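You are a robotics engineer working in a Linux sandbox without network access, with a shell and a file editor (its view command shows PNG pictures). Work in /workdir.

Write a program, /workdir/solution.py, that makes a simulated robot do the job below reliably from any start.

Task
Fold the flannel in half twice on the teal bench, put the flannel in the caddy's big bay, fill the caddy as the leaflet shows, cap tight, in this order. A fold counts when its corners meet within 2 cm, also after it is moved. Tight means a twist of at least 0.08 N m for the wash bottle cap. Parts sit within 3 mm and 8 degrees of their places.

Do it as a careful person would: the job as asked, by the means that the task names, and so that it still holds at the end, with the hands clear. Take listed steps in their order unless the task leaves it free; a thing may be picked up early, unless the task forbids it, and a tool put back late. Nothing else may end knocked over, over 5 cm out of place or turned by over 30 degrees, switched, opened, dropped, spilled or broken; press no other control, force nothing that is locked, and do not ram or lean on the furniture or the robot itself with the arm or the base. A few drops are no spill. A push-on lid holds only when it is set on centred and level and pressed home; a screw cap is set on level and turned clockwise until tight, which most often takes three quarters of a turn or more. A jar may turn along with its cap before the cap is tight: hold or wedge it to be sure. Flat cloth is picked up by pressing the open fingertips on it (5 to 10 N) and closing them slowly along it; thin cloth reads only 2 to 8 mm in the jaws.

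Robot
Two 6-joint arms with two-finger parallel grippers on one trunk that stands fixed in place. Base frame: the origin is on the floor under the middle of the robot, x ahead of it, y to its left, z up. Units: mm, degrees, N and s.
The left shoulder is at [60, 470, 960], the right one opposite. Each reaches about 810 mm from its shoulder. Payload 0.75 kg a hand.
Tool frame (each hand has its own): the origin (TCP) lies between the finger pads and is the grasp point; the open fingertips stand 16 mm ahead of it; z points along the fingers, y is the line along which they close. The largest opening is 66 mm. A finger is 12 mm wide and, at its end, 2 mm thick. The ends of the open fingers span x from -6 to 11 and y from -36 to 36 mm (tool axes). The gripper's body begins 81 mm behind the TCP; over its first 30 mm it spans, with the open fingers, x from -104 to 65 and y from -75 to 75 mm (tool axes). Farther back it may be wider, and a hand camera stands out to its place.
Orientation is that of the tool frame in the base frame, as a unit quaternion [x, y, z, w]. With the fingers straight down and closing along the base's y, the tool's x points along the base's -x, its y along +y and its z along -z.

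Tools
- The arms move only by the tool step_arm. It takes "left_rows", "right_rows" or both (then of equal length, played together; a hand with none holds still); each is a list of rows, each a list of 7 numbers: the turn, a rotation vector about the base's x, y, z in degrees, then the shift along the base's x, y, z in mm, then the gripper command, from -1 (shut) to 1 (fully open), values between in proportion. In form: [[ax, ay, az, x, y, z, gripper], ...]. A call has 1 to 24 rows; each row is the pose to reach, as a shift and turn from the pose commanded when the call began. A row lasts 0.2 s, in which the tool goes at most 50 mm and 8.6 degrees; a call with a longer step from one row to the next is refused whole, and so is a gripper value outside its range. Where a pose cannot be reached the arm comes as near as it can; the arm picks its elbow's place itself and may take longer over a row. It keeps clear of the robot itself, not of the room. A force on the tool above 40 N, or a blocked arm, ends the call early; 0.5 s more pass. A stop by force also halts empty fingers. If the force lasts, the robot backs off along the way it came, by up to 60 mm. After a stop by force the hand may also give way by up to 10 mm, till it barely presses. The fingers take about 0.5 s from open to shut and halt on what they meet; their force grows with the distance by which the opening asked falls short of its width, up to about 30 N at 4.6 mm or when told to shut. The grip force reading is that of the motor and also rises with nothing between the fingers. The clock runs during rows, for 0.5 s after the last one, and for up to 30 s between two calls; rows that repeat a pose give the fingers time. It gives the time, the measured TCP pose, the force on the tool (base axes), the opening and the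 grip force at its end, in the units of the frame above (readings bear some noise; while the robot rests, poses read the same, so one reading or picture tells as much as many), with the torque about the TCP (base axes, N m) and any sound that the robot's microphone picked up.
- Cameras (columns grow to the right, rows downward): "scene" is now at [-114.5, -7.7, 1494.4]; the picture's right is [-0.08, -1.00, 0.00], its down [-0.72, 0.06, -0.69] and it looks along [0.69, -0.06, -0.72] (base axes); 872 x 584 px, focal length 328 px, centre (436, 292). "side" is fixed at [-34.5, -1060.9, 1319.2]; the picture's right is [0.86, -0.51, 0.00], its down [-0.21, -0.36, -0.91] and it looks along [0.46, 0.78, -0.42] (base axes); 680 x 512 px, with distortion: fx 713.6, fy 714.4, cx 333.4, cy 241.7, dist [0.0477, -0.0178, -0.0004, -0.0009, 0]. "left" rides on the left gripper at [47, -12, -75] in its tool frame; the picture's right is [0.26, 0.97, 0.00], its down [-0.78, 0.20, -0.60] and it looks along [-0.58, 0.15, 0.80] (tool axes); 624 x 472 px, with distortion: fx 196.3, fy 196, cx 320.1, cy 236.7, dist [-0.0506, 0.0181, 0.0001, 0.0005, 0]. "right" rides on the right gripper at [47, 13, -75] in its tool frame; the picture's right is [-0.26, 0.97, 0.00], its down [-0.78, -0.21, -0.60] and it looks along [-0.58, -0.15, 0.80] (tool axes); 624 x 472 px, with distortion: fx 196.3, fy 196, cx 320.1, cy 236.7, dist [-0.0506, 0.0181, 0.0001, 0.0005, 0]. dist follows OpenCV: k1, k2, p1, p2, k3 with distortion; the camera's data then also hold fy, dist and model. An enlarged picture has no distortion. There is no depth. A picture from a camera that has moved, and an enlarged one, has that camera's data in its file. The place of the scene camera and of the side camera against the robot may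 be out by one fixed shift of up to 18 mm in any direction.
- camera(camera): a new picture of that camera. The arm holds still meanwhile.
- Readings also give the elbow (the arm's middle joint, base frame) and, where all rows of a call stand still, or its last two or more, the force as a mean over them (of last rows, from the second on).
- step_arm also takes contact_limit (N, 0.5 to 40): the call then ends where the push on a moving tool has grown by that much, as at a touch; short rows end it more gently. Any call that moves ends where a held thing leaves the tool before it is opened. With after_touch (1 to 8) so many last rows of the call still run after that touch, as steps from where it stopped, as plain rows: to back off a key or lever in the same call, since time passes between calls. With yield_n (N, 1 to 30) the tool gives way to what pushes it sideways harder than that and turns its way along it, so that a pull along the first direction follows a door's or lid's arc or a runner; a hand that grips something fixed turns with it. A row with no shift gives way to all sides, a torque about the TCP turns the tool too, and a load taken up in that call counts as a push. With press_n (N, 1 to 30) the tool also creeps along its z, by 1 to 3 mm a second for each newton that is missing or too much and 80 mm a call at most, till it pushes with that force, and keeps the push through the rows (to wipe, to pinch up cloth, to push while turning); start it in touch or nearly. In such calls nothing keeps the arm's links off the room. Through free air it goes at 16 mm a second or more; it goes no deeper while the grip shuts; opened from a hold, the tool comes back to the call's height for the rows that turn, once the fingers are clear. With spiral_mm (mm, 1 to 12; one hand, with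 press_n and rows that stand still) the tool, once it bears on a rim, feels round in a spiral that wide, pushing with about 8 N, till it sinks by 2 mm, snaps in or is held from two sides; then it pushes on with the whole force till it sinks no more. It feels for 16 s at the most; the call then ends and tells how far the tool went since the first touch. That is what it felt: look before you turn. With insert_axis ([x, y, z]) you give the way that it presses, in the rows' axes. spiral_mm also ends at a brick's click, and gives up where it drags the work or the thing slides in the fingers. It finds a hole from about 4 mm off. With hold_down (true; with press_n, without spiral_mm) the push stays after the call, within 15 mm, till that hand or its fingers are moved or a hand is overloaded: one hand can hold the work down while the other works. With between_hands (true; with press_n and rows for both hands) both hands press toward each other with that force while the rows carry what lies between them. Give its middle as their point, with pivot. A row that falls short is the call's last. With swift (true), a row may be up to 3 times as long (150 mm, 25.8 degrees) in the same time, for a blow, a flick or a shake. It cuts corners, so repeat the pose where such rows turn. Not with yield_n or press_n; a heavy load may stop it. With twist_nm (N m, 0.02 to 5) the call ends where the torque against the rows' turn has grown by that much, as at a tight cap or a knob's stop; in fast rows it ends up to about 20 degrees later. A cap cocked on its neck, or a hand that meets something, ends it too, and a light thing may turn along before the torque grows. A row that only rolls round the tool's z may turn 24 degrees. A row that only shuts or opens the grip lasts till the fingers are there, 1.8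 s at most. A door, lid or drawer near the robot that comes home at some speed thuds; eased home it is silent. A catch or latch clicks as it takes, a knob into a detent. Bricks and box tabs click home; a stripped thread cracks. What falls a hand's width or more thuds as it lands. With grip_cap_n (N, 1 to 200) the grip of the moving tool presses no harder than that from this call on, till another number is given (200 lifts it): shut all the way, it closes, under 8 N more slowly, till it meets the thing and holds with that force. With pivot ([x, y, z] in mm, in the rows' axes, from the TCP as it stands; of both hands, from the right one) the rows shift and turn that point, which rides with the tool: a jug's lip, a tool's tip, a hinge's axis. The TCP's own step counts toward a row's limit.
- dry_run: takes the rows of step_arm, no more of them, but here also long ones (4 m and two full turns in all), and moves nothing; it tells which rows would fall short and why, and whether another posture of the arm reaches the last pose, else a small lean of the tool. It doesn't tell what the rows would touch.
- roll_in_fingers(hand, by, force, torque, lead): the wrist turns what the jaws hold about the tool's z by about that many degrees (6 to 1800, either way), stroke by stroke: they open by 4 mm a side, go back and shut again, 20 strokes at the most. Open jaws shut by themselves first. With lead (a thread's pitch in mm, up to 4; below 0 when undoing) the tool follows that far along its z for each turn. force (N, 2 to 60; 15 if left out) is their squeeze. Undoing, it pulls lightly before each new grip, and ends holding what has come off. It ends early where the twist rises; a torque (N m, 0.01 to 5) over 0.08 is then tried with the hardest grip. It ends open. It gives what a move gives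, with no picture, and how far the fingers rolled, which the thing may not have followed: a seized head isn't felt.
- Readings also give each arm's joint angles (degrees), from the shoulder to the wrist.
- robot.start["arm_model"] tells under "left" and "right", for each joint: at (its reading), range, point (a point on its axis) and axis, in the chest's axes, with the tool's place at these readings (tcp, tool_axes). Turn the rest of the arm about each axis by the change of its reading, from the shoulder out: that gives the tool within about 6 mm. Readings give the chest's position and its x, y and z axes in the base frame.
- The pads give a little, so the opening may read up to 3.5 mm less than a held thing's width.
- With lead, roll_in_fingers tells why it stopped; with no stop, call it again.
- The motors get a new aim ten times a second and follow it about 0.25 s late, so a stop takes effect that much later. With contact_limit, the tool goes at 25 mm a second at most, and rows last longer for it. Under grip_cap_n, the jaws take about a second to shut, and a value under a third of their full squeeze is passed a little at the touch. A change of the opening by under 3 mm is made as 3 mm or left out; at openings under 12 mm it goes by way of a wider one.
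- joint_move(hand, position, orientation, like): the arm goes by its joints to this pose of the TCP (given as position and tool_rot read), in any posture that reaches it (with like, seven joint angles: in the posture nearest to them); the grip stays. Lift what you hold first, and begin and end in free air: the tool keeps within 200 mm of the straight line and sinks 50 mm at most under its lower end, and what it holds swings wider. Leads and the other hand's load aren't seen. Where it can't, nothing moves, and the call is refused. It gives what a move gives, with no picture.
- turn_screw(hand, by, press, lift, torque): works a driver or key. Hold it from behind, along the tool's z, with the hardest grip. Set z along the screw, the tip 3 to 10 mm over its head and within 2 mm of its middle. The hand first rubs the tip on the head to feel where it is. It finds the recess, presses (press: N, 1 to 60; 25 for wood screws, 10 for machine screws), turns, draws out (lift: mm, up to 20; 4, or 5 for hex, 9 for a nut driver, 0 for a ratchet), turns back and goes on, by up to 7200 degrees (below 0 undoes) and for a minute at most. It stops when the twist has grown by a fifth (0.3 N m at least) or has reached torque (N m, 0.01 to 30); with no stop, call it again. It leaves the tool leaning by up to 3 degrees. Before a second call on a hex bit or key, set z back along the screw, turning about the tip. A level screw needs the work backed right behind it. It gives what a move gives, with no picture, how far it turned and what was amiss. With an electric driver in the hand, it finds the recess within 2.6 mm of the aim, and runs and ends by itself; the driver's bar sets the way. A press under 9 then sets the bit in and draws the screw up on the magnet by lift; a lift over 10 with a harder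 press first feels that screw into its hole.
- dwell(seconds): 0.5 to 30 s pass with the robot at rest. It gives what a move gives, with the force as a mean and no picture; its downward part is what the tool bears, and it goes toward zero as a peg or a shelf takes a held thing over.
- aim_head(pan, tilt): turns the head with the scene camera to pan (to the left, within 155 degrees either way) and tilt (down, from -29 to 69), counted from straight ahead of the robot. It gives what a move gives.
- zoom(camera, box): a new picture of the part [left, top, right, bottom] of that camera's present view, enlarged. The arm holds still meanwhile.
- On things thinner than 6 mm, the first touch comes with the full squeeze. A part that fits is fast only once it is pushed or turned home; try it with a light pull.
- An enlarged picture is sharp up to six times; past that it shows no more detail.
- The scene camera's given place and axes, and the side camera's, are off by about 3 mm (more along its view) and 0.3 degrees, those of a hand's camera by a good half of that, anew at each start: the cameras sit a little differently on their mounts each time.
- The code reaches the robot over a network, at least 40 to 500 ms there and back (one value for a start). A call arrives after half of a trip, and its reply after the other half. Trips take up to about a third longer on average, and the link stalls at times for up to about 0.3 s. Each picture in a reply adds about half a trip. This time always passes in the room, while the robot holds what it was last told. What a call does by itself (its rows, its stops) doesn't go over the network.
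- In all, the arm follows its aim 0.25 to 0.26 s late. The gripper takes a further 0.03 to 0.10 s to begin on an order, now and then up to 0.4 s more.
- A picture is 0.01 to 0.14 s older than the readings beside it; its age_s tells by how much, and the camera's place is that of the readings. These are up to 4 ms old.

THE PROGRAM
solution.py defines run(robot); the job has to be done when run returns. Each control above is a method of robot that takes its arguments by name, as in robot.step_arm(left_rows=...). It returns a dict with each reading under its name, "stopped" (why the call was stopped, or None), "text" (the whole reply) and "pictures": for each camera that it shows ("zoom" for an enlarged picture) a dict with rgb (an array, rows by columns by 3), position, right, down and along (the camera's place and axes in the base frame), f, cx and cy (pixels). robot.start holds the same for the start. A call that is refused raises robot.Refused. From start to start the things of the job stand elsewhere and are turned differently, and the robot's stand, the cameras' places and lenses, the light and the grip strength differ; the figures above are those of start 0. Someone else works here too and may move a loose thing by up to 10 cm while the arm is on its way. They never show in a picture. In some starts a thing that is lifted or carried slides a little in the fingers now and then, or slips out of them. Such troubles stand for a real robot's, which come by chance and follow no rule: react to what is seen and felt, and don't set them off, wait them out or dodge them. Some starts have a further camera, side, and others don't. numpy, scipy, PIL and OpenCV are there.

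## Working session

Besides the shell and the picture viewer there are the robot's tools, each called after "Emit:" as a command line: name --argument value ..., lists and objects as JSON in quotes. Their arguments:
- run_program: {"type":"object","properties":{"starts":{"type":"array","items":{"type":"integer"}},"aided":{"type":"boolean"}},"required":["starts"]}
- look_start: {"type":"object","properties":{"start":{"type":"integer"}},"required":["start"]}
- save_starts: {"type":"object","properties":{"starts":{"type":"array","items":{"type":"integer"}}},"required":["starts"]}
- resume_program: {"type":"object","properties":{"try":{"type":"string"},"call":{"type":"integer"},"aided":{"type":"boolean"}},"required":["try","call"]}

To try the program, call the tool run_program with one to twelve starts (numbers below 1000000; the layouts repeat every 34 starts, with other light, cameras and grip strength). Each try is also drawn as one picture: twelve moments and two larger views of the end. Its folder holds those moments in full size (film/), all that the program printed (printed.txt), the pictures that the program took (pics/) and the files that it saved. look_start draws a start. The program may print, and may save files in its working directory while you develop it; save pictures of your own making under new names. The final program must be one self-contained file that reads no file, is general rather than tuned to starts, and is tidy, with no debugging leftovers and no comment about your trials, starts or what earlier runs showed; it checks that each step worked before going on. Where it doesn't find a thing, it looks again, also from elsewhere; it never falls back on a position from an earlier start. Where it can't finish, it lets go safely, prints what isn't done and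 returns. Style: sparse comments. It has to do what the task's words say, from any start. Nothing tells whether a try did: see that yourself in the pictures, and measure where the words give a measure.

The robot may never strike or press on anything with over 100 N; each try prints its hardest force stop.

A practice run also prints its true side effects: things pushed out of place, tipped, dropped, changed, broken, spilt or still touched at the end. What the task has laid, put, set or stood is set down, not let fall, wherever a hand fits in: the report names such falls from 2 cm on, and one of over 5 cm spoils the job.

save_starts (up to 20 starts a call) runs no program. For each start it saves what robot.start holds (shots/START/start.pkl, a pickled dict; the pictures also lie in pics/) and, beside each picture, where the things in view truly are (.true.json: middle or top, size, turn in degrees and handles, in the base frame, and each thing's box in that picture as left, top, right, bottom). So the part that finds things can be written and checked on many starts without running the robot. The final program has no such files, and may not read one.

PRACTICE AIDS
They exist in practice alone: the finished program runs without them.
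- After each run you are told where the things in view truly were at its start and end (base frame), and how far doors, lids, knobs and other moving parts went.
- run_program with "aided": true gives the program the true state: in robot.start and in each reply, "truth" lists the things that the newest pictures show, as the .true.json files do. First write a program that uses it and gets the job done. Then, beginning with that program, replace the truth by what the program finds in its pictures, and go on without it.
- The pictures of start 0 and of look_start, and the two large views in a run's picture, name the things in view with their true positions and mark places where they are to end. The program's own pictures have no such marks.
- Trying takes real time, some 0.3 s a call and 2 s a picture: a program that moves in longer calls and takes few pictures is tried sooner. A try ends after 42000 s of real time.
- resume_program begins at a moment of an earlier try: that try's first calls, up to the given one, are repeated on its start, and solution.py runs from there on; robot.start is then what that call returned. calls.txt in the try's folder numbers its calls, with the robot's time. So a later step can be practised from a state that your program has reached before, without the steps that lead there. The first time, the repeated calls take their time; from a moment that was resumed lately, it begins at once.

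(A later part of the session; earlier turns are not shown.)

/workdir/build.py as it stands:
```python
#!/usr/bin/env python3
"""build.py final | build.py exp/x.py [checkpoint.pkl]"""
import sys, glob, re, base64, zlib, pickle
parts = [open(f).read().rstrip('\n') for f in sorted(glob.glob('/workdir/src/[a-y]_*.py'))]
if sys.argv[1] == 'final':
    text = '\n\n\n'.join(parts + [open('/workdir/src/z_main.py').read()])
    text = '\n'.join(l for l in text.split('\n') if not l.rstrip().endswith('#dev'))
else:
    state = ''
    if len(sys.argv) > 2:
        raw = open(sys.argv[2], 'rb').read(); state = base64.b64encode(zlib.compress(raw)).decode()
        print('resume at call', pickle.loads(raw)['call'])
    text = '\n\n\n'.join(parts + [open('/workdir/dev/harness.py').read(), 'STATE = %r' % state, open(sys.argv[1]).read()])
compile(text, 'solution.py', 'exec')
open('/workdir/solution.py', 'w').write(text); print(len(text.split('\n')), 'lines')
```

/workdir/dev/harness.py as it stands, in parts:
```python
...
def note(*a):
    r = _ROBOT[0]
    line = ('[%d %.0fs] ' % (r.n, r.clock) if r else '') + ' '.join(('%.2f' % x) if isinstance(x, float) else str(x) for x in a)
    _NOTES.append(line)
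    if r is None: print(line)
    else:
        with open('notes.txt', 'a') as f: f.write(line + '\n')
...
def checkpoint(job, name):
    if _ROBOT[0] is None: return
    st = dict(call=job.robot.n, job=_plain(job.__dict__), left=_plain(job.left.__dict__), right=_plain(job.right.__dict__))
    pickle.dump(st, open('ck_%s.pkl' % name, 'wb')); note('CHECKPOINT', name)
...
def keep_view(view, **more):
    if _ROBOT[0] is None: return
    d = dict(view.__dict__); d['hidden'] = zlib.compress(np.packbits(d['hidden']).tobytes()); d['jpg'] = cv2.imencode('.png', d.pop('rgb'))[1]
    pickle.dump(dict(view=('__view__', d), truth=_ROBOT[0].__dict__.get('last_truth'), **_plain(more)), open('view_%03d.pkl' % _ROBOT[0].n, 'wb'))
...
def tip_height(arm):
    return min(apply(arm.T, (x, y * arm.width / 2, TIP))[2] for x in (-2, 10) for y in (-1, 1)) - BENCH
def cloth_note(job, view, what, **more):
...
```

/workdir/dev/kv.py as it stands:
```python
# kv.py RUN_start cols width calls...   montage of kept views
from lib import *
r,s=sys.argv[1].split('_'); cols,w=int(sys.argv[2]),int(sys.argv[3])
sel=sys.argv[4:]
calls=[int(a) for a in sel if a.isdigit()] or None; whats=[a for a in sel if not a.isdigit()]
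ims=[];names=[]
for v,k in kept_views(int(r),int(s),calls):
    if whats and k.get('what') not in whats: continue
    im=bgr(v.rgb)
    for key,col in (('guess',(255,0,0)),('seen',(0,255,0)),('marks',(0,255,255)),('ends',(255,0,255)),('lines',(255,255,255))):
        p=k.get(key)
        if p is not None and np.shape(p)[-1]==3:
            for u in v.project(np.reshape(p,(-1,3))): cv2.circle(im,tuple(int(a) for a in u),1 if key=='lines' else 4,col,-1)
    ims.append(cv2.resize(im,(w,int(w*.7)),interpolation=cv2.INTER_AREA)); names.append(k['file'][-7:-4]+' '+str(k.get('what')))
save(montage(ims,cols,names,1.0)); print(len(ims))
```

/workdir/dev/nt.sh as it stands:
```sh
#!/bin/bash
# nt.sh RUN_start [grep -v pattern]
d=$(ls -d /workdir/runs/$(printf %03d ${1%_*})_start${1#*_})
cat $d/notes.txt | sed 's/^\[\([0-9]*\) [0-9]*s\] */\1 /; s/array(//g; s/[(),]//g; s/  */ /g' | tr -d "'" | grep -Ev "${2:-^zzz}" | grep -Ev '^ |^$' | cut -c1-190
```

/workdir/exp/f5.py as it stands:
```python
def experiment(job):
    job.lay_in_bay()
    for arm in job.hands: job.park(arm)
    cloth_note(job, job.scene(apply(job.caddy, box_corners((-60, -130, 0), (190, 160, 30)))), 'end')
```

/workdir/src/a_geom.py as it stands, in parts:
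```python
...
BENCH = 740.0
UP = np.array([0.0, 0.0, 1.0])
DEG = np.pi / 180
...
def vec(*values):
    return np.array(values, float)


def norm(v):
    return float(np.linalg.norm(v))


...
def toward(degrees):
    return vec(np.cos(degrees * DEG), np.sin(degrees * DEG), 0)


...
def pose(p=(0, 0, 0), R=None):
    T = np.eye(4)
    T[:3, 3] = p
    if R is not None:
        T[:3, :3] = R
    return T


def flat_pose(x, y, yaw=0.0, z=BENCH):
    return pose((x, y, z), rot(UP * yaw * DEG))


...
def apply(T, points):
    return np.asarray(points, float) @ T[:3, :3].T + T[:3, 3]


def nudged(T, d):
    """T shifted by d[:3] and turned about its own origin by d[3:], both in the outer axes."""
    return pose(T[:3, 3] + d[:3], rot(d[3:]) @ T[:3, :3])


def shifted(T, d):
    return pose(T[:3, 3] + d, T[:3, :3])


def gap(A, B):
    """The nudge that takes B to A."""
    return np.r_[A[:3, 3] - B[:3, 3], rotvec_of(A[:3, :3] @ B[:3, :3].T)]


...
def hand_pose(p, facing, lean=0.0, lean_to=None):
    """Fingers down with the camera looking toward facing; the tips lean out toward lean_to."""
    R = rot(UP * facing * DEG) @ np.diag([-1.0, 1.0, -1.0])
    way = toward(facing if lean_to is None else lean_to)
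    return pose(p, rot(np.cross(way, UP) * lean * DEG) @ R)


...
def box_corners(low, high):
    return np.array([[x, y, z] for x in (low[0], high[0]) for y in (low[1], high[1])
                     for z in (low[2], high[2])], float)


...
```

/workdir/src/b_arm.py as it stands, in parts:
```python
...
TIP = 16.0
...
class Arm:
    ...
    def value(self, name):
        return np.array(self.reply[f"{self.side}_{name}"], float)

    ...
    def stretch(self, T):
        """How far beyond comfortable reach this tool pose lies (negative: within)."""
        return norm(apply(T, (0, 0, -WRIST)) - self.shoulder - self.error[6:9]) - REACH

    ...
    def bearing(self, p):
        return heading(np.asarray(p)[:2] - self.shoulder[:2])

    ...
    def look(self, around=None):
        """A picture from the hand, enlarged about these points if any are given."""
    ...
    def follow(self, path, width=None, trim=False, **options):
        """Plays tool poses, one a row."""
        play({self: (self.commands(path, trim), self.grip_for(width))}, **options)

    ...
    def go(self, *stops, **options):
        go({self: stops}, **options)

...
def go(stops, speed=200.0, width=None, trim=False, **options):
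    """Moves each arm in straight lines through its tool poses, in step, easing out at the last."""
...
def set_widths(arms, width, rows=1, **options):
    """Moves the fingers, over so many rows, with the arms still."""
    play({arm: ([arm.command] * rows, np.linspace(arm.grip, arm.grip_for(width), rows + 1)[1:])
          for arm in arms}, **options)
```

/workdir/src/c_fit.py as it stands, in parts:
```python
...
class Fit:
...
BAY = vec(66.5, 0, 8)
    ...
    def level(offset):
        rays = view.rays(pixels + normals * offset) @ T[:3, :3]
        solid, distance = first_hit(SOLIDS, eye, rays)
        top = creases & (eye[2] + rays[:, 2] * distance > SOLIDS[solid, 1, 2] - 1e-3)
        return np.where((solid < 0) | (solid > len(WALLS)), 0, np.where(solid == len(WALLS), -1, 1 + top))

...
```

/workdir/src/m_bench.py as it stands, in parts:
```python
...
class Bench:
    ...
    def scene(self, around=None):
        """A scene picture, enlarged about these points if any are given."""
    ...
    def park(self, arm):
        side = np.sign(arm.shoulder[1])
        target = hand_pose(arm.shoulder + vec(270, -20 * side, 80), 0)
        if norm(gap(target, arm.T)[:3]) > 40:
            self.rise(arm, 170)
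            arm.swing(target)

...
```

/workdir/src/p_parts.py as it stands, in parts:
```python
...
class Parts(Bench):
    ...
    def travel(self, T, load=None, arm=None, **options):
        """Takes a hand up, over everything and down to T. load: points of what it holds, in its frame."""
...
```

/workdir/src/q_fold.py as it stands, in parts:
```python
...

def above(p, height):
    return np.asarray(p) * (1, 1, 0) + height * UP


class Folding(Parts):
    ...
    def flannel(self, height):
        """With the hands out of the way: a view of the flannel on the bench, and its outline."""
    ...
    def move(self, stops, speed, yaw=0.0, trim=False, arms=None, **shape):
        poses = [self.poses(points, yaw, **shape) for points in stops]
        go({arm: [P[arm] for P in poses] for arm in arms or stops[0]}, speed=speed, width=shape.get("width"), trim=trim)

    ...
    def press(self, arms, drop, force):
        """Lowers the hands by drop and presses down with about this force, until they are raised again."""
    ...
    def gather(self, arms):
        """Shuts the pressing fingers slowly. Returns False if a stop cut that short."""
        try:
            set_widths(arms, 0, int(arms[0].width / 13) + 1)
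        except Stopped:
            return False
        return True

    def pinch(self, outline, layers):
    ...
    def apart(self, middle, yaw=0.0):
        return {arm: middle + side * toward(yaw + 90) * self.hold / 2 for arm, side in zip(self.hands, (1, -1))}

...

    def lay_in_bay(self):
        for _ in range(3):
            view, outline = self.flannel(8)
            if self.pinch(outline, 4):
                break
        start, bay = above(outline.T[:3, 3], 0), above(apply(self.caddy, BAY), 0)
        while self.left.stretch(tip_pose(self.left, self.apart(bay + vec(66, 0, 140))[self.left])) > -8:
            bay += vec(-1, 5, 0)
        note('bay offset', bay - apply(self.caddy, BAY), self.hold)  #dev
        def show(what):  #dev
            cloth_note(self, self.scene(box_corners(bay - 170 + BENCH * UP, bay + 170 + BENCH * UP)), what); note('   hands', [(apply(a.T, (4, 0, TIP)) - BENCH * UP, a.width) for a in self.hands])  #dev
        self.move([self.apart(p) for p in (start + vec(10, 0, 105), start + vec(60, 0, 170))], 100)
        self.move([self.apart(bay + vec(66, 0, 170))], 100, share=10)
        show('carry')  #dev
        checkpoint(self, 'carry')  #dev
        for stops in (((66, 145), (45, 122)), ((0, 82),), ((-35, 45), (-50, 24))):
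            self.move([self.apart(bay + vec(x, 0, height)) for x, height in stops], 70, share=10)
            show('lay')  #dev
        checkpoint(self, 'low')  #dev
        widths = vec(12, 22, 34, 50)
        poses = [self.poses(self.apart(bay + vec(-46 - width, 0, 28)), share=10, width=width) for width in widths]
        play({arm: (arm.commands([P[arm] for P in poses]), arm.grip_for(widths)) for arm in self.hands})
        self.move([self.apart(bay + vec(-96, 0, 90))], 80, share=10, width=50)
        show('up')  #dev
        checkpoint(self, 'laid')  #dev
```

View /workdir/tmp/a.png

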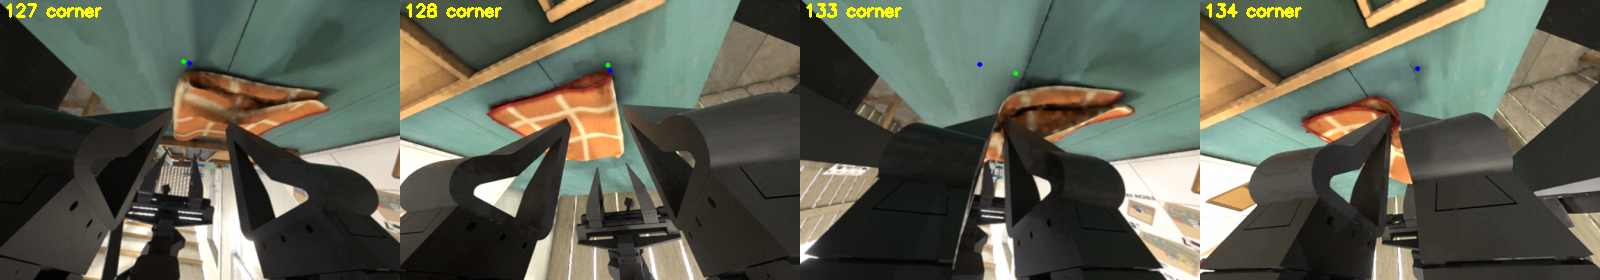

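```bash
cd /workdir && cat dev/calls.py; python3 - <<'E'
import pickle,glob
for d in sorted(glob.glob('/workdir/runs/0[24]*')):
    try: log=pickle.load(open(d+'/log.pkl','rb'))
    except Exception as e: continue
    out=[]
    for n,name,kw,r in log:
        for s in ('left','right'):
            rows=kw.get(s+'_rows')
            if rows and rows[-1][6]==-1 and 1.2<r[s+'_width']<12:
                out.append('%s%.1f/%.0f'%(s[0],r[s+'_width'],r[s+'_grasp_force']))
    if out: print(d[-12:],' '.join(out[:60]))
E
```

```text
import sys,pickle,glob,numpy as np
np.set_printoptions(linewidth=200,suppress=True,precision=1)
a=sys.argv[1].split('_'); d=sorted(glob.glob(f'/workdir/runs/{int(a[0]):03d}_*'+('start'+a[1] if len(a)>1 else '')))[0]
lo,hi=int(sys.argv[2]),int(sys.argv[3]); sides=sys.argv[4].split(',') if len(sys.argv)>4 else ['right']
for n,name,kw,r in pickle.load(open(d+'/log.pkl','rb')):
    if lo<=n<=hi:
        s=''
        for side in sides:
            rows=kw.get(side+'_rows')
            if rows: s+=f' {side[0]}rows{len(rows)} last{np.array(rows[-1])}'
            if side+'_position' in r: s+=f" pos{np.array(r[side+'_position'])} w{r[side+'_width']} gf{r[side+'_grasp_force']} F{np.array(r[side+'_wrist_force'])} j6={r[side+'_joint angles'][-1]}"
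        print(n,name,{k:v for k,v in kw.items() if 'rows' not in k and k not in('position','orientation','like','box')},s,r.get('stopped') or '', r.get('sound') or '')
s/020_start9 l8.5/2 l2.2/16 l2.2/16 l2.2/16 l2.2/16
s/022_start9 l4.9/23 r2.9/5 l4.7/23 r2.9/5 l4.7/23 r2.9/5 l4.7/23 r2.9/5 l4.7/23 r2.9/5
s/023_start9 l4.1/5 r7.4/11 l3.1/2 r4.1/23 l3.1/2 r4.1/23 l3.1/3 r4.1/23 l3.1/3 r4.1/23
s/024_start9 r3.4/18 r3.2/19 r3.2/18 r3.2/19 r3.2/19
s/025_start9 l11.7/22 r6.3/6 l4.3/5 r4.9/23 l4.3/5 r4.9/23 l4.3/5 r4.9/23
/042_start14 l3.7/11 r3.7/5 l2.0/7 r1.7/29 l2.0/7 r1.7/29 l2.0/7 r1.7/29 l2.0/7 r1.7/29 l2.0/7 r1.7/29 l2.0/7 r1.7/29 l2.4/9 r2.7/4 l2.4/8 r2.4/4 l2.4/9 r2.4/4 l2.4/9 r2.4/4 l2.4/9 r2.4/4 l2.4/9 r2.4/4 l2.4/9 r2.7/4 r8.8/29 r2.7/12
/044_start24 l3.4/8 r2.8/6 l2.8/6 r2.5/5 l2.8/6 r2.5/6 l2.8/6 r2.5/6 l2.8/6 r2.5/6 l2.8/6 r2.5/4 l2.8/6 r2.5/5 l4.3/33 r2.8/8 l4.3/33 r2.5/7 l4.3/32 r2.5/7 l4.3/33 r2.5/7 l4.3/33 r2.5/6 l4.3/34 r2.5/7 l4.3/33 r2.5/7 l6.5/10 r8.7/29 l6.5/8 r8.4/29 l6.5/9 r8.7/29 l6.5/9 r8.7/29 l6.5/9 r8.4/29
/045_start24 l11.8/2 r11.8/1 l2.8/8 r3.7/7 l2.5/9 r1.6/33 l2.5/8 r1.6/33 l3.7/7 r3.4/7 l3.4/6 r3.4/6 l3.4/6 r3.4/6 l1.9/33 r4.0/6 l1.9/33 r3.7/6 l1.9/33 r3.7/6 r1.9/33
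/046_start14 l3.1/4 r1.7/29 l2.7/4 r1.4/28 l2.7/4 r1.4/29 l2.7/4 r1.4/28 l2.7/4 r1.4/29 l2.7/3 r1.4/29 l2.7/3 r1.4/29 l9.5/29 r3.4/9 l9.2/28 r3.4/8 l9.2/28 r3.4/8 l9.2/28 r3.4/8 l9.2/28 r3.4/7 l9.2/28 r3.4/8 l9.2/28 r3.1/8
/047_start14 l9.2/28 r4.4/7 l8.8/28 r3.4/5 l8.8/28 r3.4/6 l8.8/28 r3.4/6 l8.8/29 r3.4/6 l8.8/29 r3.4/5 l8.8/28 r3.4/6
/048_start14 l7.8/17 r8.2/19 l6.8/14 r7.1/16 l7.1/13 r7.1/16 l2.0/29 r7.1/17 l2.0/30 r7.1/16 l2.0/29 r7.1/16 l2.0/29 r7.1/16
```

```bash
cd /workdir && python3 - <<'E'
s=open('/workdir/src/q_fold.py').read()
s=s.replace("""            set_widths(arms, 0, int(arms[0].width / 13) + 1)
""","""            set_widths(arms, 0, int(arms[0].width / 13) + 1)
            note('  gathered', [(a.width, float(a.value('grasp_force'))) for a in arms])  #dev
            set_widths(arms, 0, 2, grip_cap_n=28)
            note('  squeezed', [(a.width, float(a.value('grasp_force'))) for a in arms])  #dev
""")
s=s.replace("note('   hands', [(apply(a.T, (4, 0, TIP)) - BENCH * UP, a.width) for a in self.hands])","note('   hands', [(apply(a.T, (4, 0, TIP)) - BENCH * UP, a.width, float(a.value('grasp_force'))) for a in self.hands])")
s=s.replace("""        self.move([self.apart(bay + vec(66, 0, 170))], 100, share=10)
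""","""        show('carry')  #dev
        self.move([self.apart(bay + vec(66, 0, 170))], 100, share=10)
""")
open('/workdir/src/q_fold.py','w').write(s)
E
./build.py exp/f5.py runs/047_start14/ck_fold2.pkl
```

```text
resume at call 119
2043 lines
```

Emit:
resume_program --try "047_start14" --call 119 --aided true

```text
start 14: the program ran to its end; ended at 350 s after 46 calls; force stops 0; side effects: none; picture: runs/049_start14/film.png
truly, at the start (base frame, mm): flannel middle [460.0, 183.0, 741.0], its own corners [[253.0, 264.0, 741.0], [375.0, -12.0, 741.0], [655.0, 105.0, 744.0], [534.0, 381.0, 743.0]], 100% lying open; teal bench top [570.0, -20.0, 740.0], turned -90.0 degrees; caddy's big bay top [501.0, -170.0, 748.0], turned -90.0 degrees; velvet record brush middle [311.0, -475.0, 758.0], turned -177.0 degrees; record wash bottle middle [419.0, -541.0, 780.0], turned 42.0 degrees; record weight middle [484.0, -365.0, 758.0], turned -95.0 degrees; spindle adapter middle [546.0, -468.0, 749.0], turned 155.0 degrees; spindle adapter middle [284.0, -338.0, 749.0], turned -162.0 degrees; stylus brush middle [744.0, -343.0, 760.0], turned -31.0 degrees; wash bottle cap middle [661.0, -367.0, 749.0], turned 115.0 degrees; record care caddy middle [435.0, -170.0, 761.0], turned -90.0 degrees; brush stand middle [545.0, -335.0, 749.0], turned -180.0 degrees
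truly, at the end (base frame, mm): flannel middle [478.0, -147.0, 758.0], its own corners [[569.0, -183.0, 753.0], [566.0, -170.0, 758.0], [549.0, -216.0, 757.0], [544.0, -221.0, 749.0]], 27% lying open; teal bench top [570.0, -20.0, 740.0], turned -90.0 degrees; caddy's big bay top [501.0, -170.0, 748.0], turned -90.0 degrees; velvet record brush middle [311.0, -475.0, 758.0], turned -177.0 degrees; record wash bottle middle [419.0, -541.0, 780.0], turned 42.0 degrees; record weight middle [484.0, -365.0, 758.0], turned -95.0 degrees; spindle adapter middle [546.0, -468.0, 749.0], turned 155.0 degrees; spindle adapter middle [284.0, -338.0, 749.0], turned -162.0 degrees; stylus brush middle [744.0, -343.0, 760.0], turned -31.0 degrees; wash bottle cap middle [661.0, -367.0, 749.0], turned 115.0 degrees; brush stand middle [545.0, -335.0, 749.0], turned -180.0 degrees; record care caddy middle [435.0, -170.0, 761.0], turned -90.0 degrees
```

```bash
cd /workdir && dev/nt.sh 49_14 'tips|CHECK|corner'; cd dev; python3 kv.py 49_14 4 330 carry lay up end
```

```text
124 outline [[324.0 119.0] [300.0 -33.0] [443.0 -37.0] [460.0 110.0]] [151.78 156.21] -5.34
124 TRUE flannel [[442 -38 4] [449 -26 10] [442 -37 13] [441 -38 2]] top 35.00 AB 2 DC 13 max 16
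130 press [left -0.2 push 7.0 f 7.2 [-2.4 7.2] right -2.1 push 7.0 f 5.2 [-0.5 -2. ]]
131 press [right -2.1 push 8.8 f 9.6 [ 0. -1.3]]
132 gathered [3.4 8.5 9.2 25.8]
133 squeezed [3.1 8.0 9.2 26.0]
133 shut 3.10 9.20
136 pinched 3.10 8.80 [left]
142 press [left -0.1 push 8.0 f 7.1 [-3.5 5.1]]
143 gathered [6.8 17.5]
144 squeezed [6.5 16.6]
144 shut 6.50 8.80
147 pinched 3.70 8.80 []
147 bay offset [ 0. 0. -748.] 132.55
149 TRUE carry [[441 22 24] [444 32 30] [456 -13 55] [435 -9 38]] top 199.00 AB 35 DC 53 max 53
149 hands [[439.39 107.56 171.58] 3.7 7.9 [440.97 -27.49 170.98] 8.8 25.4]
151 TRUE carry [[563 -179 19] [567 -170 27] [574 -213 53] [560 -220 37]] top 193.00 AB 45 DC 51 max 51
151 hands [[ 559.79 -101.87 169.69] 3.7 7.4 [ 560.58 -234.98 170.67] 8.8 24.9]
153 TRUE lay [[558 -184 11] [558 -172 17] [543 -214 9] [536 -218 9]] top 149.00 AB 41 DC 45 max 52
153 hands [[ 538.35 -103.16 124.04] 3.7 8.4 [ 540.54 -233.76 124.05] 8.8 25.5]
155 TRUE lay [[559 -183 12] [558 -171 18] [540 -214 18] [535 -218 9]] top 113.00 AB 43 DC 47 max 53
155 hands [[ 495.34 -101.62 84.56] 3.7 8.2 [ 495.74 -235.73 82.31] 8.8 25.0]
157 TRUE lay [[562 -182 13] [559 -168 18] [543 -215 17] [538 -220 10]] top 65.00 AB 45 DC 50 max 57
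157 hands [[ 444.96 -102.27 29.77] 3.7 8.1 [ 445.36 -234.98 25.04] 8.8 25.6]
160 TRUE up [[563 -182 13] [560 -169 18] [543 -215 17] [538 -220 9]] top 59.00 AB 46 DC 49 max 56
160 hands [[ 423.93 -103.35 97.45] 49.6 0.1 [ 423.59 -233.98 90.19] 50.7 0.1]
165 TRUE end [[563 -182 13] [560 -169 18] [543 -215 17] [538 -220 9]] top 59.00 AB 46 DC 49 max 56
165 END wall 290.19 cpu 2.05
7
```

View /workdir/tmp/a.png

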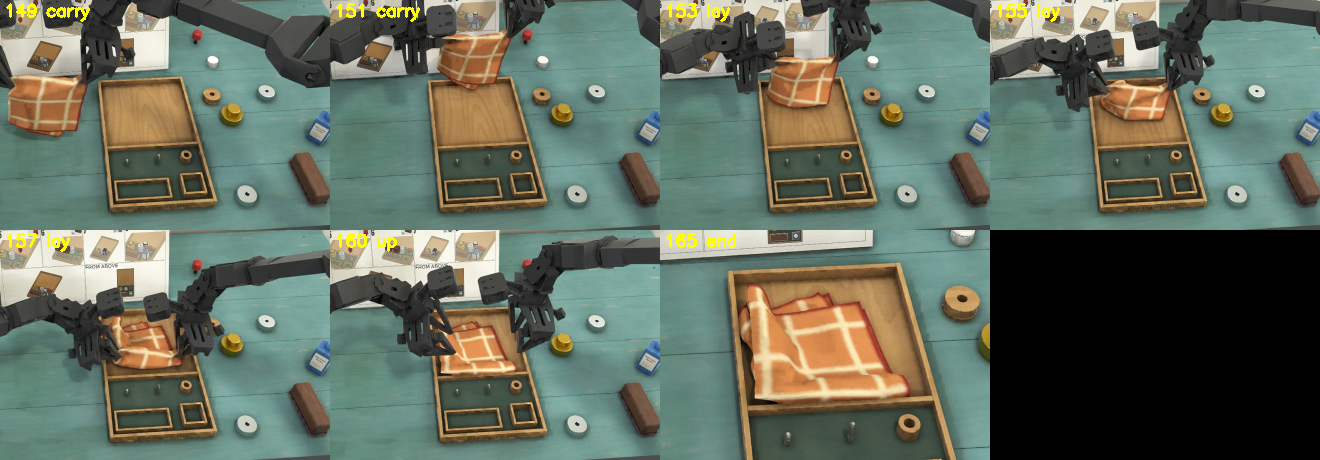

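```bash
cd /workdir
dev/nt.sh 44_24 'tips|CHECK|corner|press' | tail -12; cat runs/025_start9/notes.txt | cut -c1-200 | tail -22; ls runs/024_start9/pics | tail -12; cat runs/024_start9/notes.txt | cut -c1-200 | tail -14
```

```text
106 TRUE over [[428 76 8] [370 91 26] [292 171 15] [429 80 1]] top 36.00 AB 8 DC 112 max 166
108 over 0.68 [[435.4 219.3] [411.1 69.3]] [[-1.4 5.1] [15.9 3.3]]
108 TRUE over [[433 76 10] [397 81 26] [311 161 11] [431 79 2]] top 36.00 AB 9 DC 118 max 149
110 over 0.69 [[434.2 225.2] [423.7 73.6]] [[-0.2 -0.9] [3.3 -1.0]]
110 TRUE over [[447 85 12] [411 87 26] [316 155 10] [443 86 2]] top 36.00 AB 11 DC 118 max 149
121 outline [[298.0 219.0] [291.0 71.0] [442.0 83.0] [440.0 221.0]] [156.99 151.6 ] 0.89
121 TRUE flannel [[447 82 3] [433 84 5] [348 167 9] [443 86 1]] top 33.00 AB 6 DC 119 max 131
129 shut 6.50 8.70
130 pinched 6.50 8.40
135 TRUE carry [[539 -82 37] [540 -110 58] [551 -119 74] [522 -88 31]] top 195.00 AB 19 DC 21 max 60
144 TRUE end [[530 -60 18] [527 -102 9] [517 -116 10] [493 -106 12]] top 36.00 AB 59 DC 17 max 59
144 END wall 483.02 cpu 6.52
[138 253s] shut [('left', 11.7, 22.4), ('right', 6.3, 5.7)]
[139 255s] run None 4.30 4.90 [323.25 111.22  41.1 ] [322.96  -3.73  41.3 ] 154.98
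[142 255s] cloth [[435, -23, 1], [428, -14, 14], [416, -18, 14], [428, -17, 1]] top 72.00 open 0.20
[143 262s] run None 4.30 4.90 [546.04 -19.21 167.35] [ 545.79 -132.56  169.45] 141.12
[144 262s] cloth [[565, -169, 51], [570, -153, 59], [574, -155, 74], [558, -153, 50]] top 199.00 open 0.08
[146 268s] run None 4.30 4.90 [432.09 -19.21  32.12] [ 432.72 -133.74   30.52] 154.82
[147 268s] cloth [[543, -173, 9], [540, -155, 22], [529, -158, 22], [539, -154, 10]] top 61.00 open 0.22
[150 273s] run None 40.30 39.80 [429.88 -18.02  90.53] [ 429.71 -135.5    90.96] 155.14
[153 279s] cloth [[544, -173, 9], [541, -155, 22], [530, -158, 22], [540, -154, 10]] top 48.00 open 0.25
[153 279s] [ 499.85 -127.01    0.  ] [[ 544.35 -173.01  749.  ]
 [ 550.35  -26.01  788.  ]
 [ 407.35  -11.01  781.  ]
 [ 406.35 -155.01  772.  ]]
[153 279s] CHECKPOINT laid
[156 285s] [ 490.4  -125.7     8.32] [-0.3  0.   8.3]
[161 295s] cloth [[566, -199, 9], [564, -181, 21], [552, -185, 21], [562, -180, 10]] top 36.00 open 0.27
[161 295s] [ 499.85 -127.01    0.  ] [[ 566.35 -199.01  749.  ]
 [ 568.35  -44.01  776.  ]
 [ 425.35  -35.01  762.  ]
 [ 418.35 -181.01  761.  ]]
[161 295s] CHECKPOINT bay
[161 295s] END wall 173.24 cpu 1.01
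177_zoom.json
177_zoom.png
179_zoom.json
179_zoom.png
180_side.json
180_side.png
182_zoom.json
182_zoom.png
185_zoom.json
185_zoom.png
192_zoom.json
192_zoom.png
[135 241s] press [('right', '-2.4 7.1 0.1 f 11.1')]
[137 244s] shut [('right', 3.4, 18.4)]
[139 247s] 3.20
[141 247s] cloth [[430, -22, 1], [426, -9, 14], [412, -6, 14], [423, -13, 1]] top 74.00 open 0.21
[143 251s] cloth [[434, 28, 40], [441, 40, 51], [446, 38, 67], [429, 36, 47]] top 219.00 open 0.12
[146 256s] cloth [[578, -150, 9], [584, -139, 9], [590, -138, 22], [564, -143, 9]] top 175.00 open 0.12
[148 261s] cloth [[577, -165, 9], [570, -174, 21], [559, -178, 17], [565, -150, 11]] top 52.00 open 0.20
[154 276s] cloth [[578, -165, 9], [572, -173, 22], [563, -178, 16], [565, -149, 11]] top 52.00 open 0.21
[154 276s] [ 499.85 -127.01  748.  ] [[ 430.35 -194.01  761.  ]
 [ 578.35 -165.01  749.  ]
 [ 552.35  -41.01  770.  ]
 [ 419.35  -92.01  754.  ]]
[154 276s] CHECKPOINT bay
[154 276s] END wall 163.65 cpu 1.12
```

```bash
cd /workdir && python3 - <<'E'
s=open('/workdir/src/q_fold.py').read()
s=s.replace("""            note('  gathered', [(a.width, float(a.value('grasp_force'))) for a in arms])  #dev
            set_widths(arms, 0, 2, grip_cap_n=28)
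            note('  squeezed', [(a.width, float(a.value('grasp_force'))) for a in arms])  #dev
""","")
s=s.replace('''def above(p, height):''','''def level_pose(arm, p, facing, tipping=False):
    """The middle between the fingertips at p (z from the bench), leaning toward facing as far as the reach demands.
    With tipping it may also lean the other way, so that the fingertips are not level."""
    way = arm.bearing(p) if tipping else facing
    for lean in np.arange(0, 60, 0.5):
        T = hand_pose(p + UP * (BENCH + 6 * np.sin(lean * DEG)), facing, lean, way) @ pose((-4, 0, -TIP))
        if arm.stretch(T) < -10:
            break
    return T


def above(p, height):''')
i=s.index("    def lay_in_bay(self):")
s=s[:i]+'''    def shove(self, arm, start, end, facing, floor):
        """Drags the packet from one pose to another under the open fingertips, turning it first. facing: at the end."""
        change = gap(end, start)
        shares = np.linspace(0, 1, int(norm(change * vec(1, 1, 0, 0, 0, 150)) / 20) + 2)

        def at(s, height):
            turn = change[5] / DEG * (min(1.5 * s, 1) - 1)
            return level_pose(arm, above(start[:3, 3] + change[:3] * s, floor + height), facing + turn)

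        self.travel(at(0, 50), arm=arm, width=60)
        arm.go(at(0, 16), speed=80, trim=True)
        self.press([arm], 13, 7)
        arm.go(*(at(s, 3) for s in shares[1:]), speed=60)
        note('  shoved', arm.value('wrist_force'), tip_height(arm))  #dev
        arm.go(at(1, 50), speed=80)

    def lay_in_bay(self):
        bay = above(apply(self.caddy, BAY), 0)
        def show(what):  #dev
            cloth_note(self, self.scene(box_corners(bay + (-130, -130, BENCH), bay + (130, 300, BENCH))), what); note('   hands', [(apply(a.T, (4, 0, TIP)) - BENCH * UP, a.width) for a in self.hands])  #dev
        view, outline = self.flannel(8)
        beside = flat_pose(bay[0], bay[1] + 211, 90)
        self.shove(self.left, outline.T, beside, self.left.bearing(beside[:3, 3]), 0)
        checkpoint(self, 'beside')  #dev
        self.drag_in()

    def drag_in(self):
        bay = above(apply(self.caddy, BAY), 0)
        def show(what):  #dev
            cloth_note(self, self.scene(box_corners(bay + (-130, -130, BENCH), bay + (130, 300, BENCH))), what); note('   hands', [(apply(a.T, (4, 0, TIP)) - BENCH * UP, a.width) for a in self.hands])  #dev
        view, outline = self.flannel(8)
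        edge = above(outline.corners[1:3].mean(0), 0)
        arm = self.right if bay[1] < -95 else self.left
        width, yaw = 44, outline.yaw
        inward = toward(yaw + 90)
        def at(height, forward, **more):
            return level_pose(arm, above(edge + inward * forward, height), yaw, **more)
        self.travel(at(50, width / 2 - 6), arm=arm, width=width)
        view = arm.look(); keep_view(view, what='hand')  #dev
        arm.go(at(14, width / 2 - 6), speed=60, trim=True)
        self.press([arm], 13, 7)
        widths = np.linspace(width, 0, 6)[1:]
        arm.follow([at(1, width - 6 - max(w, 8) / 2) for w in widths], widths)
        note('shut', arm.width, arm.value('grasp_force'))
        show('shut')
        checkpoint(self, 'shut')  #dev
        arm.go(at(40, width - 15), at(65, width - 30), speed=50)
        show('lift')
        view = arm.look(); keep_view(view, what='hand')  #dev
        for y, height in ((105, 65), (60, 62), (10, 50), (-46, 24)):
            arm.go(level_pose(arm, bay + vec(0, y, height), 0, True), speed=60)
            show('drag')
        checkpoint(self, 'low')  #dev
        widths = vec(14, 24, 34, 44)
        arm.follow([level_pose(arm, bay + vec(0, -42 - w / 2, 24), 0, True) for w in widths], widths)
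        arm.go(shifted(arm.aim, 60 * UP), speed=60)
        checkpoint(self, 'laid')  #dev
'''
open('/workdir/src/q_fold.py','w').write(s)
E
./build.py exp/f5.py runs/047_start14/ck_fold2.pkl
```

```text
resume at call 119
2082 lines
```

Emit:
resume_program --try "047_start14" --call 119 --aided true

```text
start 14: the program ran to its end; ended at 330 s after 37 calls; force stops 0; side effects: none; picture: runs/050_start14/film.png
truly, at the start (base frame, mm): flannel middle [460.0, 183.0, 741.0], its own corners [[253.0, 264.0, 741.0], [375.0, -12.0, 741.0], [655.0, 105.0, 744.0], [534.0, 381.0, 743.0]], 100% lying open; teal bench top [570.0, -20.0, 740.0], turned -90.0 degrees; caddy's big bay top [501.0, -170.0, 748.0], turned -90.0 degrees; velvet record brush middle [311.0, -475.0, 758.0], turned -177.0 degrees; record wash bottle middle [419.0, -541.0, 780.0], turned 42.0 degrees; record weight middle [484.0, -365.0, 758.0], turned -95.0 degrees; spindle adapter middle [546.0, -468.0, 749.0], turned 155.0 degrees; spindle adapter middle [284.0, -338.0, 749.0], turned -162.0 degrees; stylus brush middle [744.0, -343.0, 760.0], turned -31.0 degrees; wash bottle cap middle [661.0, -367.0, 749.0], turned 115.0 degrees; record care caddy middle [435.0, -170.0, 761.0], turned -90.0 degrees; brush stand middle [545.0, -335.0, 749.0], turned -180.0 degrees
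truly, at the end (base frame, mm): flannel middle [490.0, -167.0, 754.0], its own corners [[557.0, -86.0, 753.0], [543.0, -90.0, 760.0], [570.0, -114.0, 755.0], [555.0, -85.0, 750.0]], 27% lying open; teal bench top [570.0, -20.0, 740.0], turned -90.0 degrees; caddy's big bay top [501.0, -170.0, 748.0], turned -90.0 degrees; velvet record brush middle [311.0, -475.0, 758.0], turned -177.0 degrees; record wash bottle middle [419.0, -541.0, 780.0], turned 42.0 degrees; record weight middle [484.0, -365.0, 758.0], turned -95.0 degrees; spindle adapter middle [546.0, -468.0, 749.0], turned 155.0 degrees; spindle adapter middle [284.0, -338.0, 749.0], turned -162.0 degrees; stylus brush middle [744.0, -343.0, 760.0], turned -31.0 degrees; wash bottle cap middle [661.0, -367.0, 749.0], turned 115.0 degrees; brush stand middle [545.0, -335.0, 749.0], turned -180.0 degrees; record care caddy middle [435.0, -170.0, 761.0], turned -90.0 degrees
```

```bash
cd /workdir && dev/nt.sh 50_14 'tips|CHECK|corner'; cd dev; python3 kv.py 50_14 4 400 flannel shut lift hand drag end
```

```text
124 outline [[324.0 119.0] [300.0 -33.0] [443.0 -37.0] [460.0 110.0]] [151.78 156.21] -5.34
124 TRUE flannel [[442 -38 4] [449 -26 10] [442 -37 13] [441 -38 2]] top 35.00 AB 2 DC 13 max 16
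128 press [left 2.7 push 7.0 f 5.8 [-5.6 9.2]]
130 shoved [-2.9 1.4 5.2] 2.63
134 outline [[416.0 101.0] [425.0 -26.0] [581.0 -34.0] [567.0 109.0]] [166.11 152.93] 2.28
134 TRUE flannel [[568 109 3] [556 114 11] [566 108 13] [568 107 2]] top 31.00 AB 2 DC 12 max 17
138 press [right 1.1 push 7.0 f 6.2 [ -6.4 -10. ]]
139 shut 3.10 29.4
140 TRUE shut [[581 103 4] [569 111 10] [580 94 14] [581 100 2]] top 39.00 AB 4 DC 21 max 21
140 hands [[325.34 449.98 285.52] 59.5 [506.3 0.21 4.48] 3.1]
142 TRUE lift [[577 73 4] [564 74 11] [577 52 9] [576 70 2]] top 91.00 AB 4 DC 26 max 26
142 hands [[325.34 449.98 285.52] 59.5 [502.46 -17.55 66.3 ] 3.1]
145 TRUE drag [[557 29 4] [544 29 11] [559 6 13] [557 27 2]] top 87.00 AB 3 DC 28 max 28
145 hands [[325.34 449.98 285.52] 59.5 [496.02 -64.31 65.51] 3.1]
147 TRUE drag [[548 4 5] [534 1 12] [555 -19 7] [548 2 2]] top 86.00 AB 4 DC 29 max 29
147 hands [[325.34 449.98 285.52] 59.5 [ 495.74 -109.62 61.95] 3.1]
149 TRUE drag [[555 -46 25] [541 -49 34] [563 -75 29] [554 -45 24]] top 75.00 AB 2 DC 34 max 34
149 hands [[325.34 449.98 285.52] 59.5 [ 495.7 -158.92 50.34] 3.1]
151 TRUE drag [[551 -85 13] [537 -89 20] [563 -113 14] [549 -84 10]] top 49.00 AB 4 DC 36 max 36
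151 hands [[325.34 449.98 285.52] 59.5 [ 496.51 -215.36 23.89] 3.1]
156 TRUE end [[551 -85 13] [537 -89 20] [564 -113 15] [549 -84 10]] top 40.00 AB 4 DC 36 max 36
156 END wall 211.61 cpu 1.83
11
```

View /workdir/tmp/a.png

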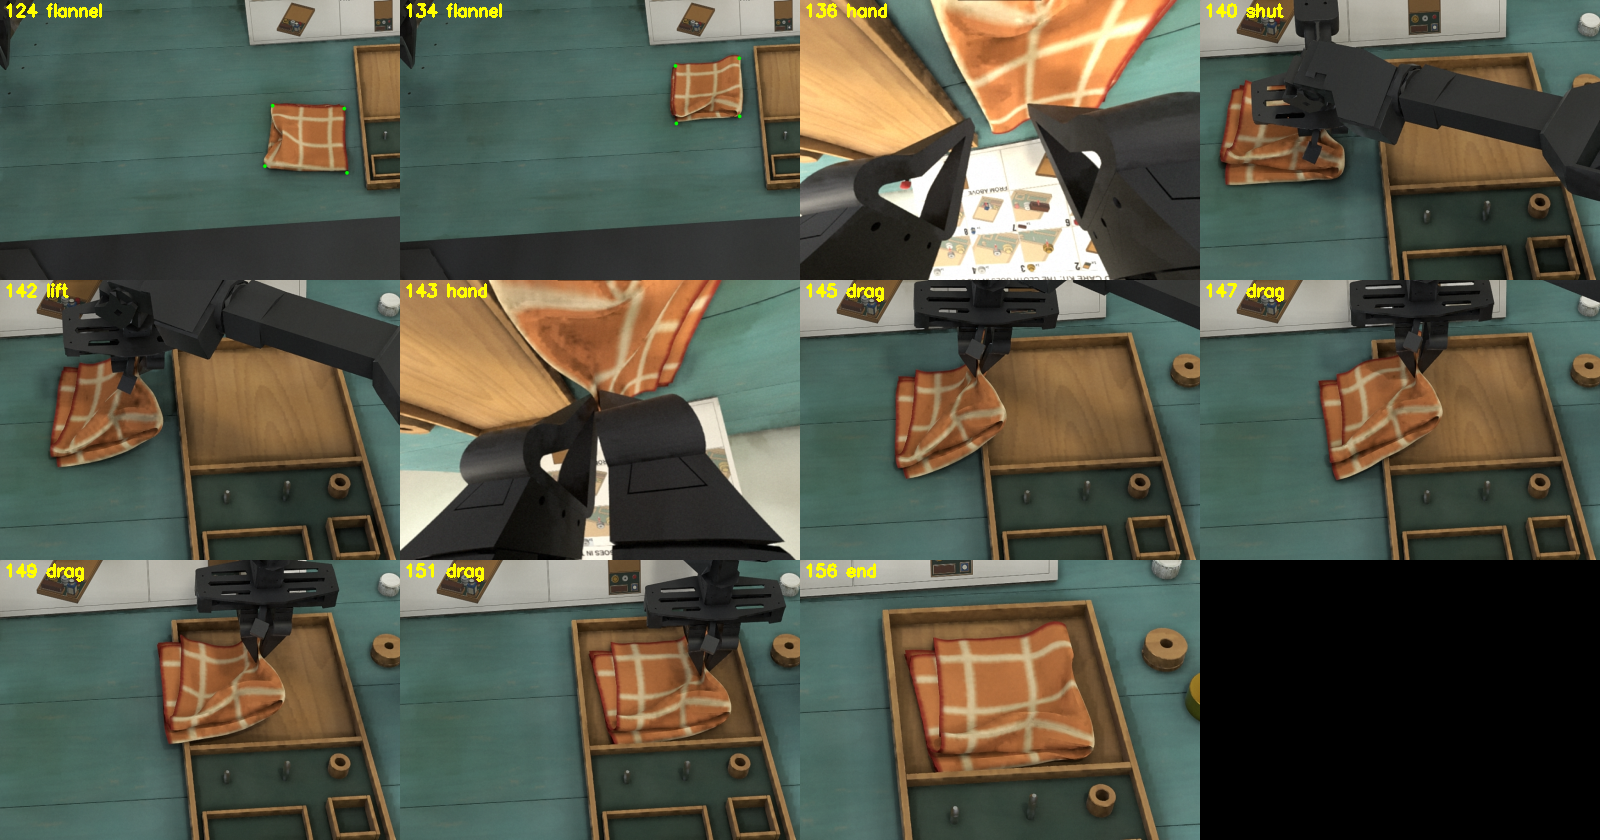

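```bash
cd /workdir
python3 - <<'E'
s=open('/workdir/src/q_fold.py').read()
s=s.replace('''def level_pose(arm, p, facing, tipping=False):''','''def level_pose(arm, p, facing, tipping=False, dip=0.0):''')
s=s.replace('''        T = hand_pose(p + UP * (BENCH + 6 * np.sin(lean * DEG)), facing, lean, way) @ pose((-4, 0, -TIP))
''','''        T = hand_pose(p + UP * (BENCH + 6 * np.sin(lean * DEG)), facing, lean, way)
        T = nudged(T, np.r_[0, 0, 0, toward(facing) * dip * DEG]) @ pose((-4, 0, -TIP))
''')
s=s.replace("width, yaw = 44, outline.yaw","width, yaw = 48, outline.yaw")
s=s.replace("return level_pose(arm, above(edge + inward * forward, height), yaw, **more)","return level_pose(arm, above(edge + inward * forward, height), yaw, dip=6, **more)")
s=s.replace("width / 2 - 6","width / 2 - 8").replace("width - 6 - max(w, 8) / 2","width - 8 - max(w, 8) / 2")
s=s.replace("self.press([arm], 13, 7)\n        widths","self.press([arm], 13, 8)\n        note('tips', [apply(arm.T, (4, y * width / 2, TIP)) for y in (-1, 1)])\n        widths")
s=s.replace("        view = arm.look(); keep_view(view, what='hand')  #dev\n","")
s=s.replace("((105, 65), (60, 62), (10, 50), (-46, 24))","((90, 60), (10, 50), (-46, 24))")
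open('/workdir/src/q_fold.py','w').write(s)
E
cat > exp/f6.py <<'E'
def experiment(job):
    job.drag_in()
    for arm in job.hands: job.park(arm)
    cloth_note(job, job.scene(apply(job.caddy, box_corners((-60, -130, 0), (190, 160, 30)))), 'end')
E
./build.py exp/f6.py runs/050_start14/ck_beside.pkl
```

```text
resume at call 131
2082 lines
```

Emit:
resume_program --try "050_start14" --call 131 --aided true

```text
start 14: the program ran to its end; ended at 326 s after 21 calls; force stops 0; side effects: none; picture: runs/051_start14/film.png
truly, at the start (base frame, mm): flannel middle [460.0, 183.0, 741.0], its own corners [[253.0, 264.0, 741.0], [375.0, -12.0, 741.0], [655.0, 105.0, 744.0], [534.0, 381.0, 743.0]], 100% lying open; teal bench top [570.0, -20.0, 740.0], turned -90.0 degrees; caddy's big bay top [501.0, -170.0, 748.0], turned -90.0 degrees; velvet record brush middle [311.0, -475.0, 758.0], turned -177.0 degrees; record wash bottle middle [419.0, -541.0, 780.0], turned 42.0 degrees; record weight middle [484.0, -365.0, 758.0], turned -95.0 degrees; spindle adapter middle [546.0, -468.0, 749.0], turned 155.0 degrees; spindle adapter middle [284.0, -338.0, 749.0], turned -162.0 degrees; stylus brush middle [744.0, -343.0, 760.0], turned -31.0 degrees; wash bottle cap middle [661.0, -367.0, 749.0], turned 115.0 degrees; record care caddy middle [435.0, -170.0, 761.0], turned -90.0 degrees; brush stand middle [545.0, -335.0, 749.0], turned -180.0 degrees
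truly, at the end (base frame, mm): flannel middle [495.0, -165.0, 754.0], its own corners [[562.0, -85.0, 753.0], [550.0, -90.0, 761.0], [576.0, -115.0, 754.0], [561.0, -83.0, 750.0]], 28% lying open; teal bench top [570.0, -20.0, 740.0], turned -90.0 degrees; caddy's big bay top [501.0, -170.0, 748.0], turned -90.0 degrees; velvet record brush middle [311.0, -475.0, 758.0], turned -177.0 degrees; record wash bottle middle [419.0, -541.0, 780.0], turned 42.0 degrees; record weight middle [484.0, -365.0, 758.0], turned -95.0 degrees; spindle adapter middle [546.0, -468.0, 749.0], turned 155.0 degrees; spindle adapter middle [284.0, -338.0, 749.0], turned -162.0 degrees; stylus brush middle [744.0, -343.0, 760.0], turned -31.0 degrees; wash bottle cap middle [661.0, -367.0, 749.0], turned 115.0 degrees; brush stand middle [545.0, -335.0, 749.0], turned -180.0 degrees; record care caddy middle [435.0, -170.0, 761.0], turned -90.0 degrees
```

```bash
cd /workdir && dev/nt.sh 51_14 'CHECK|corner'; cd dev; python3 kv.py 51_14 3 400 shut lift drag end
```

```text
134 outline [[416.0 101.0] [423.0 -25.0] [581.0 -34.0] [567.0 109.0]] [166.11 152.93] 1.98
134 TRUE flannel [[568 109 3] [556 114 11] [566 108 13] [568 107 2]] top 31.00 AB 2 DC 12 max 17
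137 press [right -1.5 push 8.0 f 9.4 [-5.2 -5.7]]
137 tips [[500.41 -39.36 740.11] [498.92 8.4 744.7 ]]
138 shut 7.10 24.7
139 TRUE shut [[581 109 3] [568 116 10] [579 101 16] [580 107 2]] top 34.00 AB 2 DC 20 max 20
139 hands [[324.24 450.83 285.44] 59.5 [504.83 3.36 5.01] 7.1]
141 TRUE lift [[580 77 4] [567 78 11] [581 55 11] [580 74 2]] top 91.00 AB 4 DC 27 max 27
141 hands [[324.24 450.83 285.44] 59.5 [501.73 -12.44 67.8 ] 5.4]
143 TRUE drag [[566 24 5] [554 23 11] [569 -1 13] [566 22 2]] top 82.00 AB 4 DC 28 max 28
143 hands [[324.24 450.83 285.44] 59.5 [496.1 -79.82 59.57] 5.4]
145 TRUE drag [[563 -41 11] [551 -41 19] [572 -68 29] [562 -42 5]] top 76.00 AB 6 DC 36 max 37
145 hands [[324.24 450.83 285.44] 59.5 [ 496.04 -157.52 50.75] 5.4]
147 TRUE drag [[556 -84 13] [544 -89 21] [569 -115 14] [555 -82 10]] top 50.00 AB 4 DC 37 max 37
147 hands [[324.24 450.83 285.44] 59.5 [ 496.1 -214.84 24.88] 5.4]
152 TRUE end [[556 -84 13] [544 -89 21] [570 -114 14] [555 -82 10]] top 40.00 AB 4 DC 37 max 37
152 END wall 84.22 cpu 1.18
6
```

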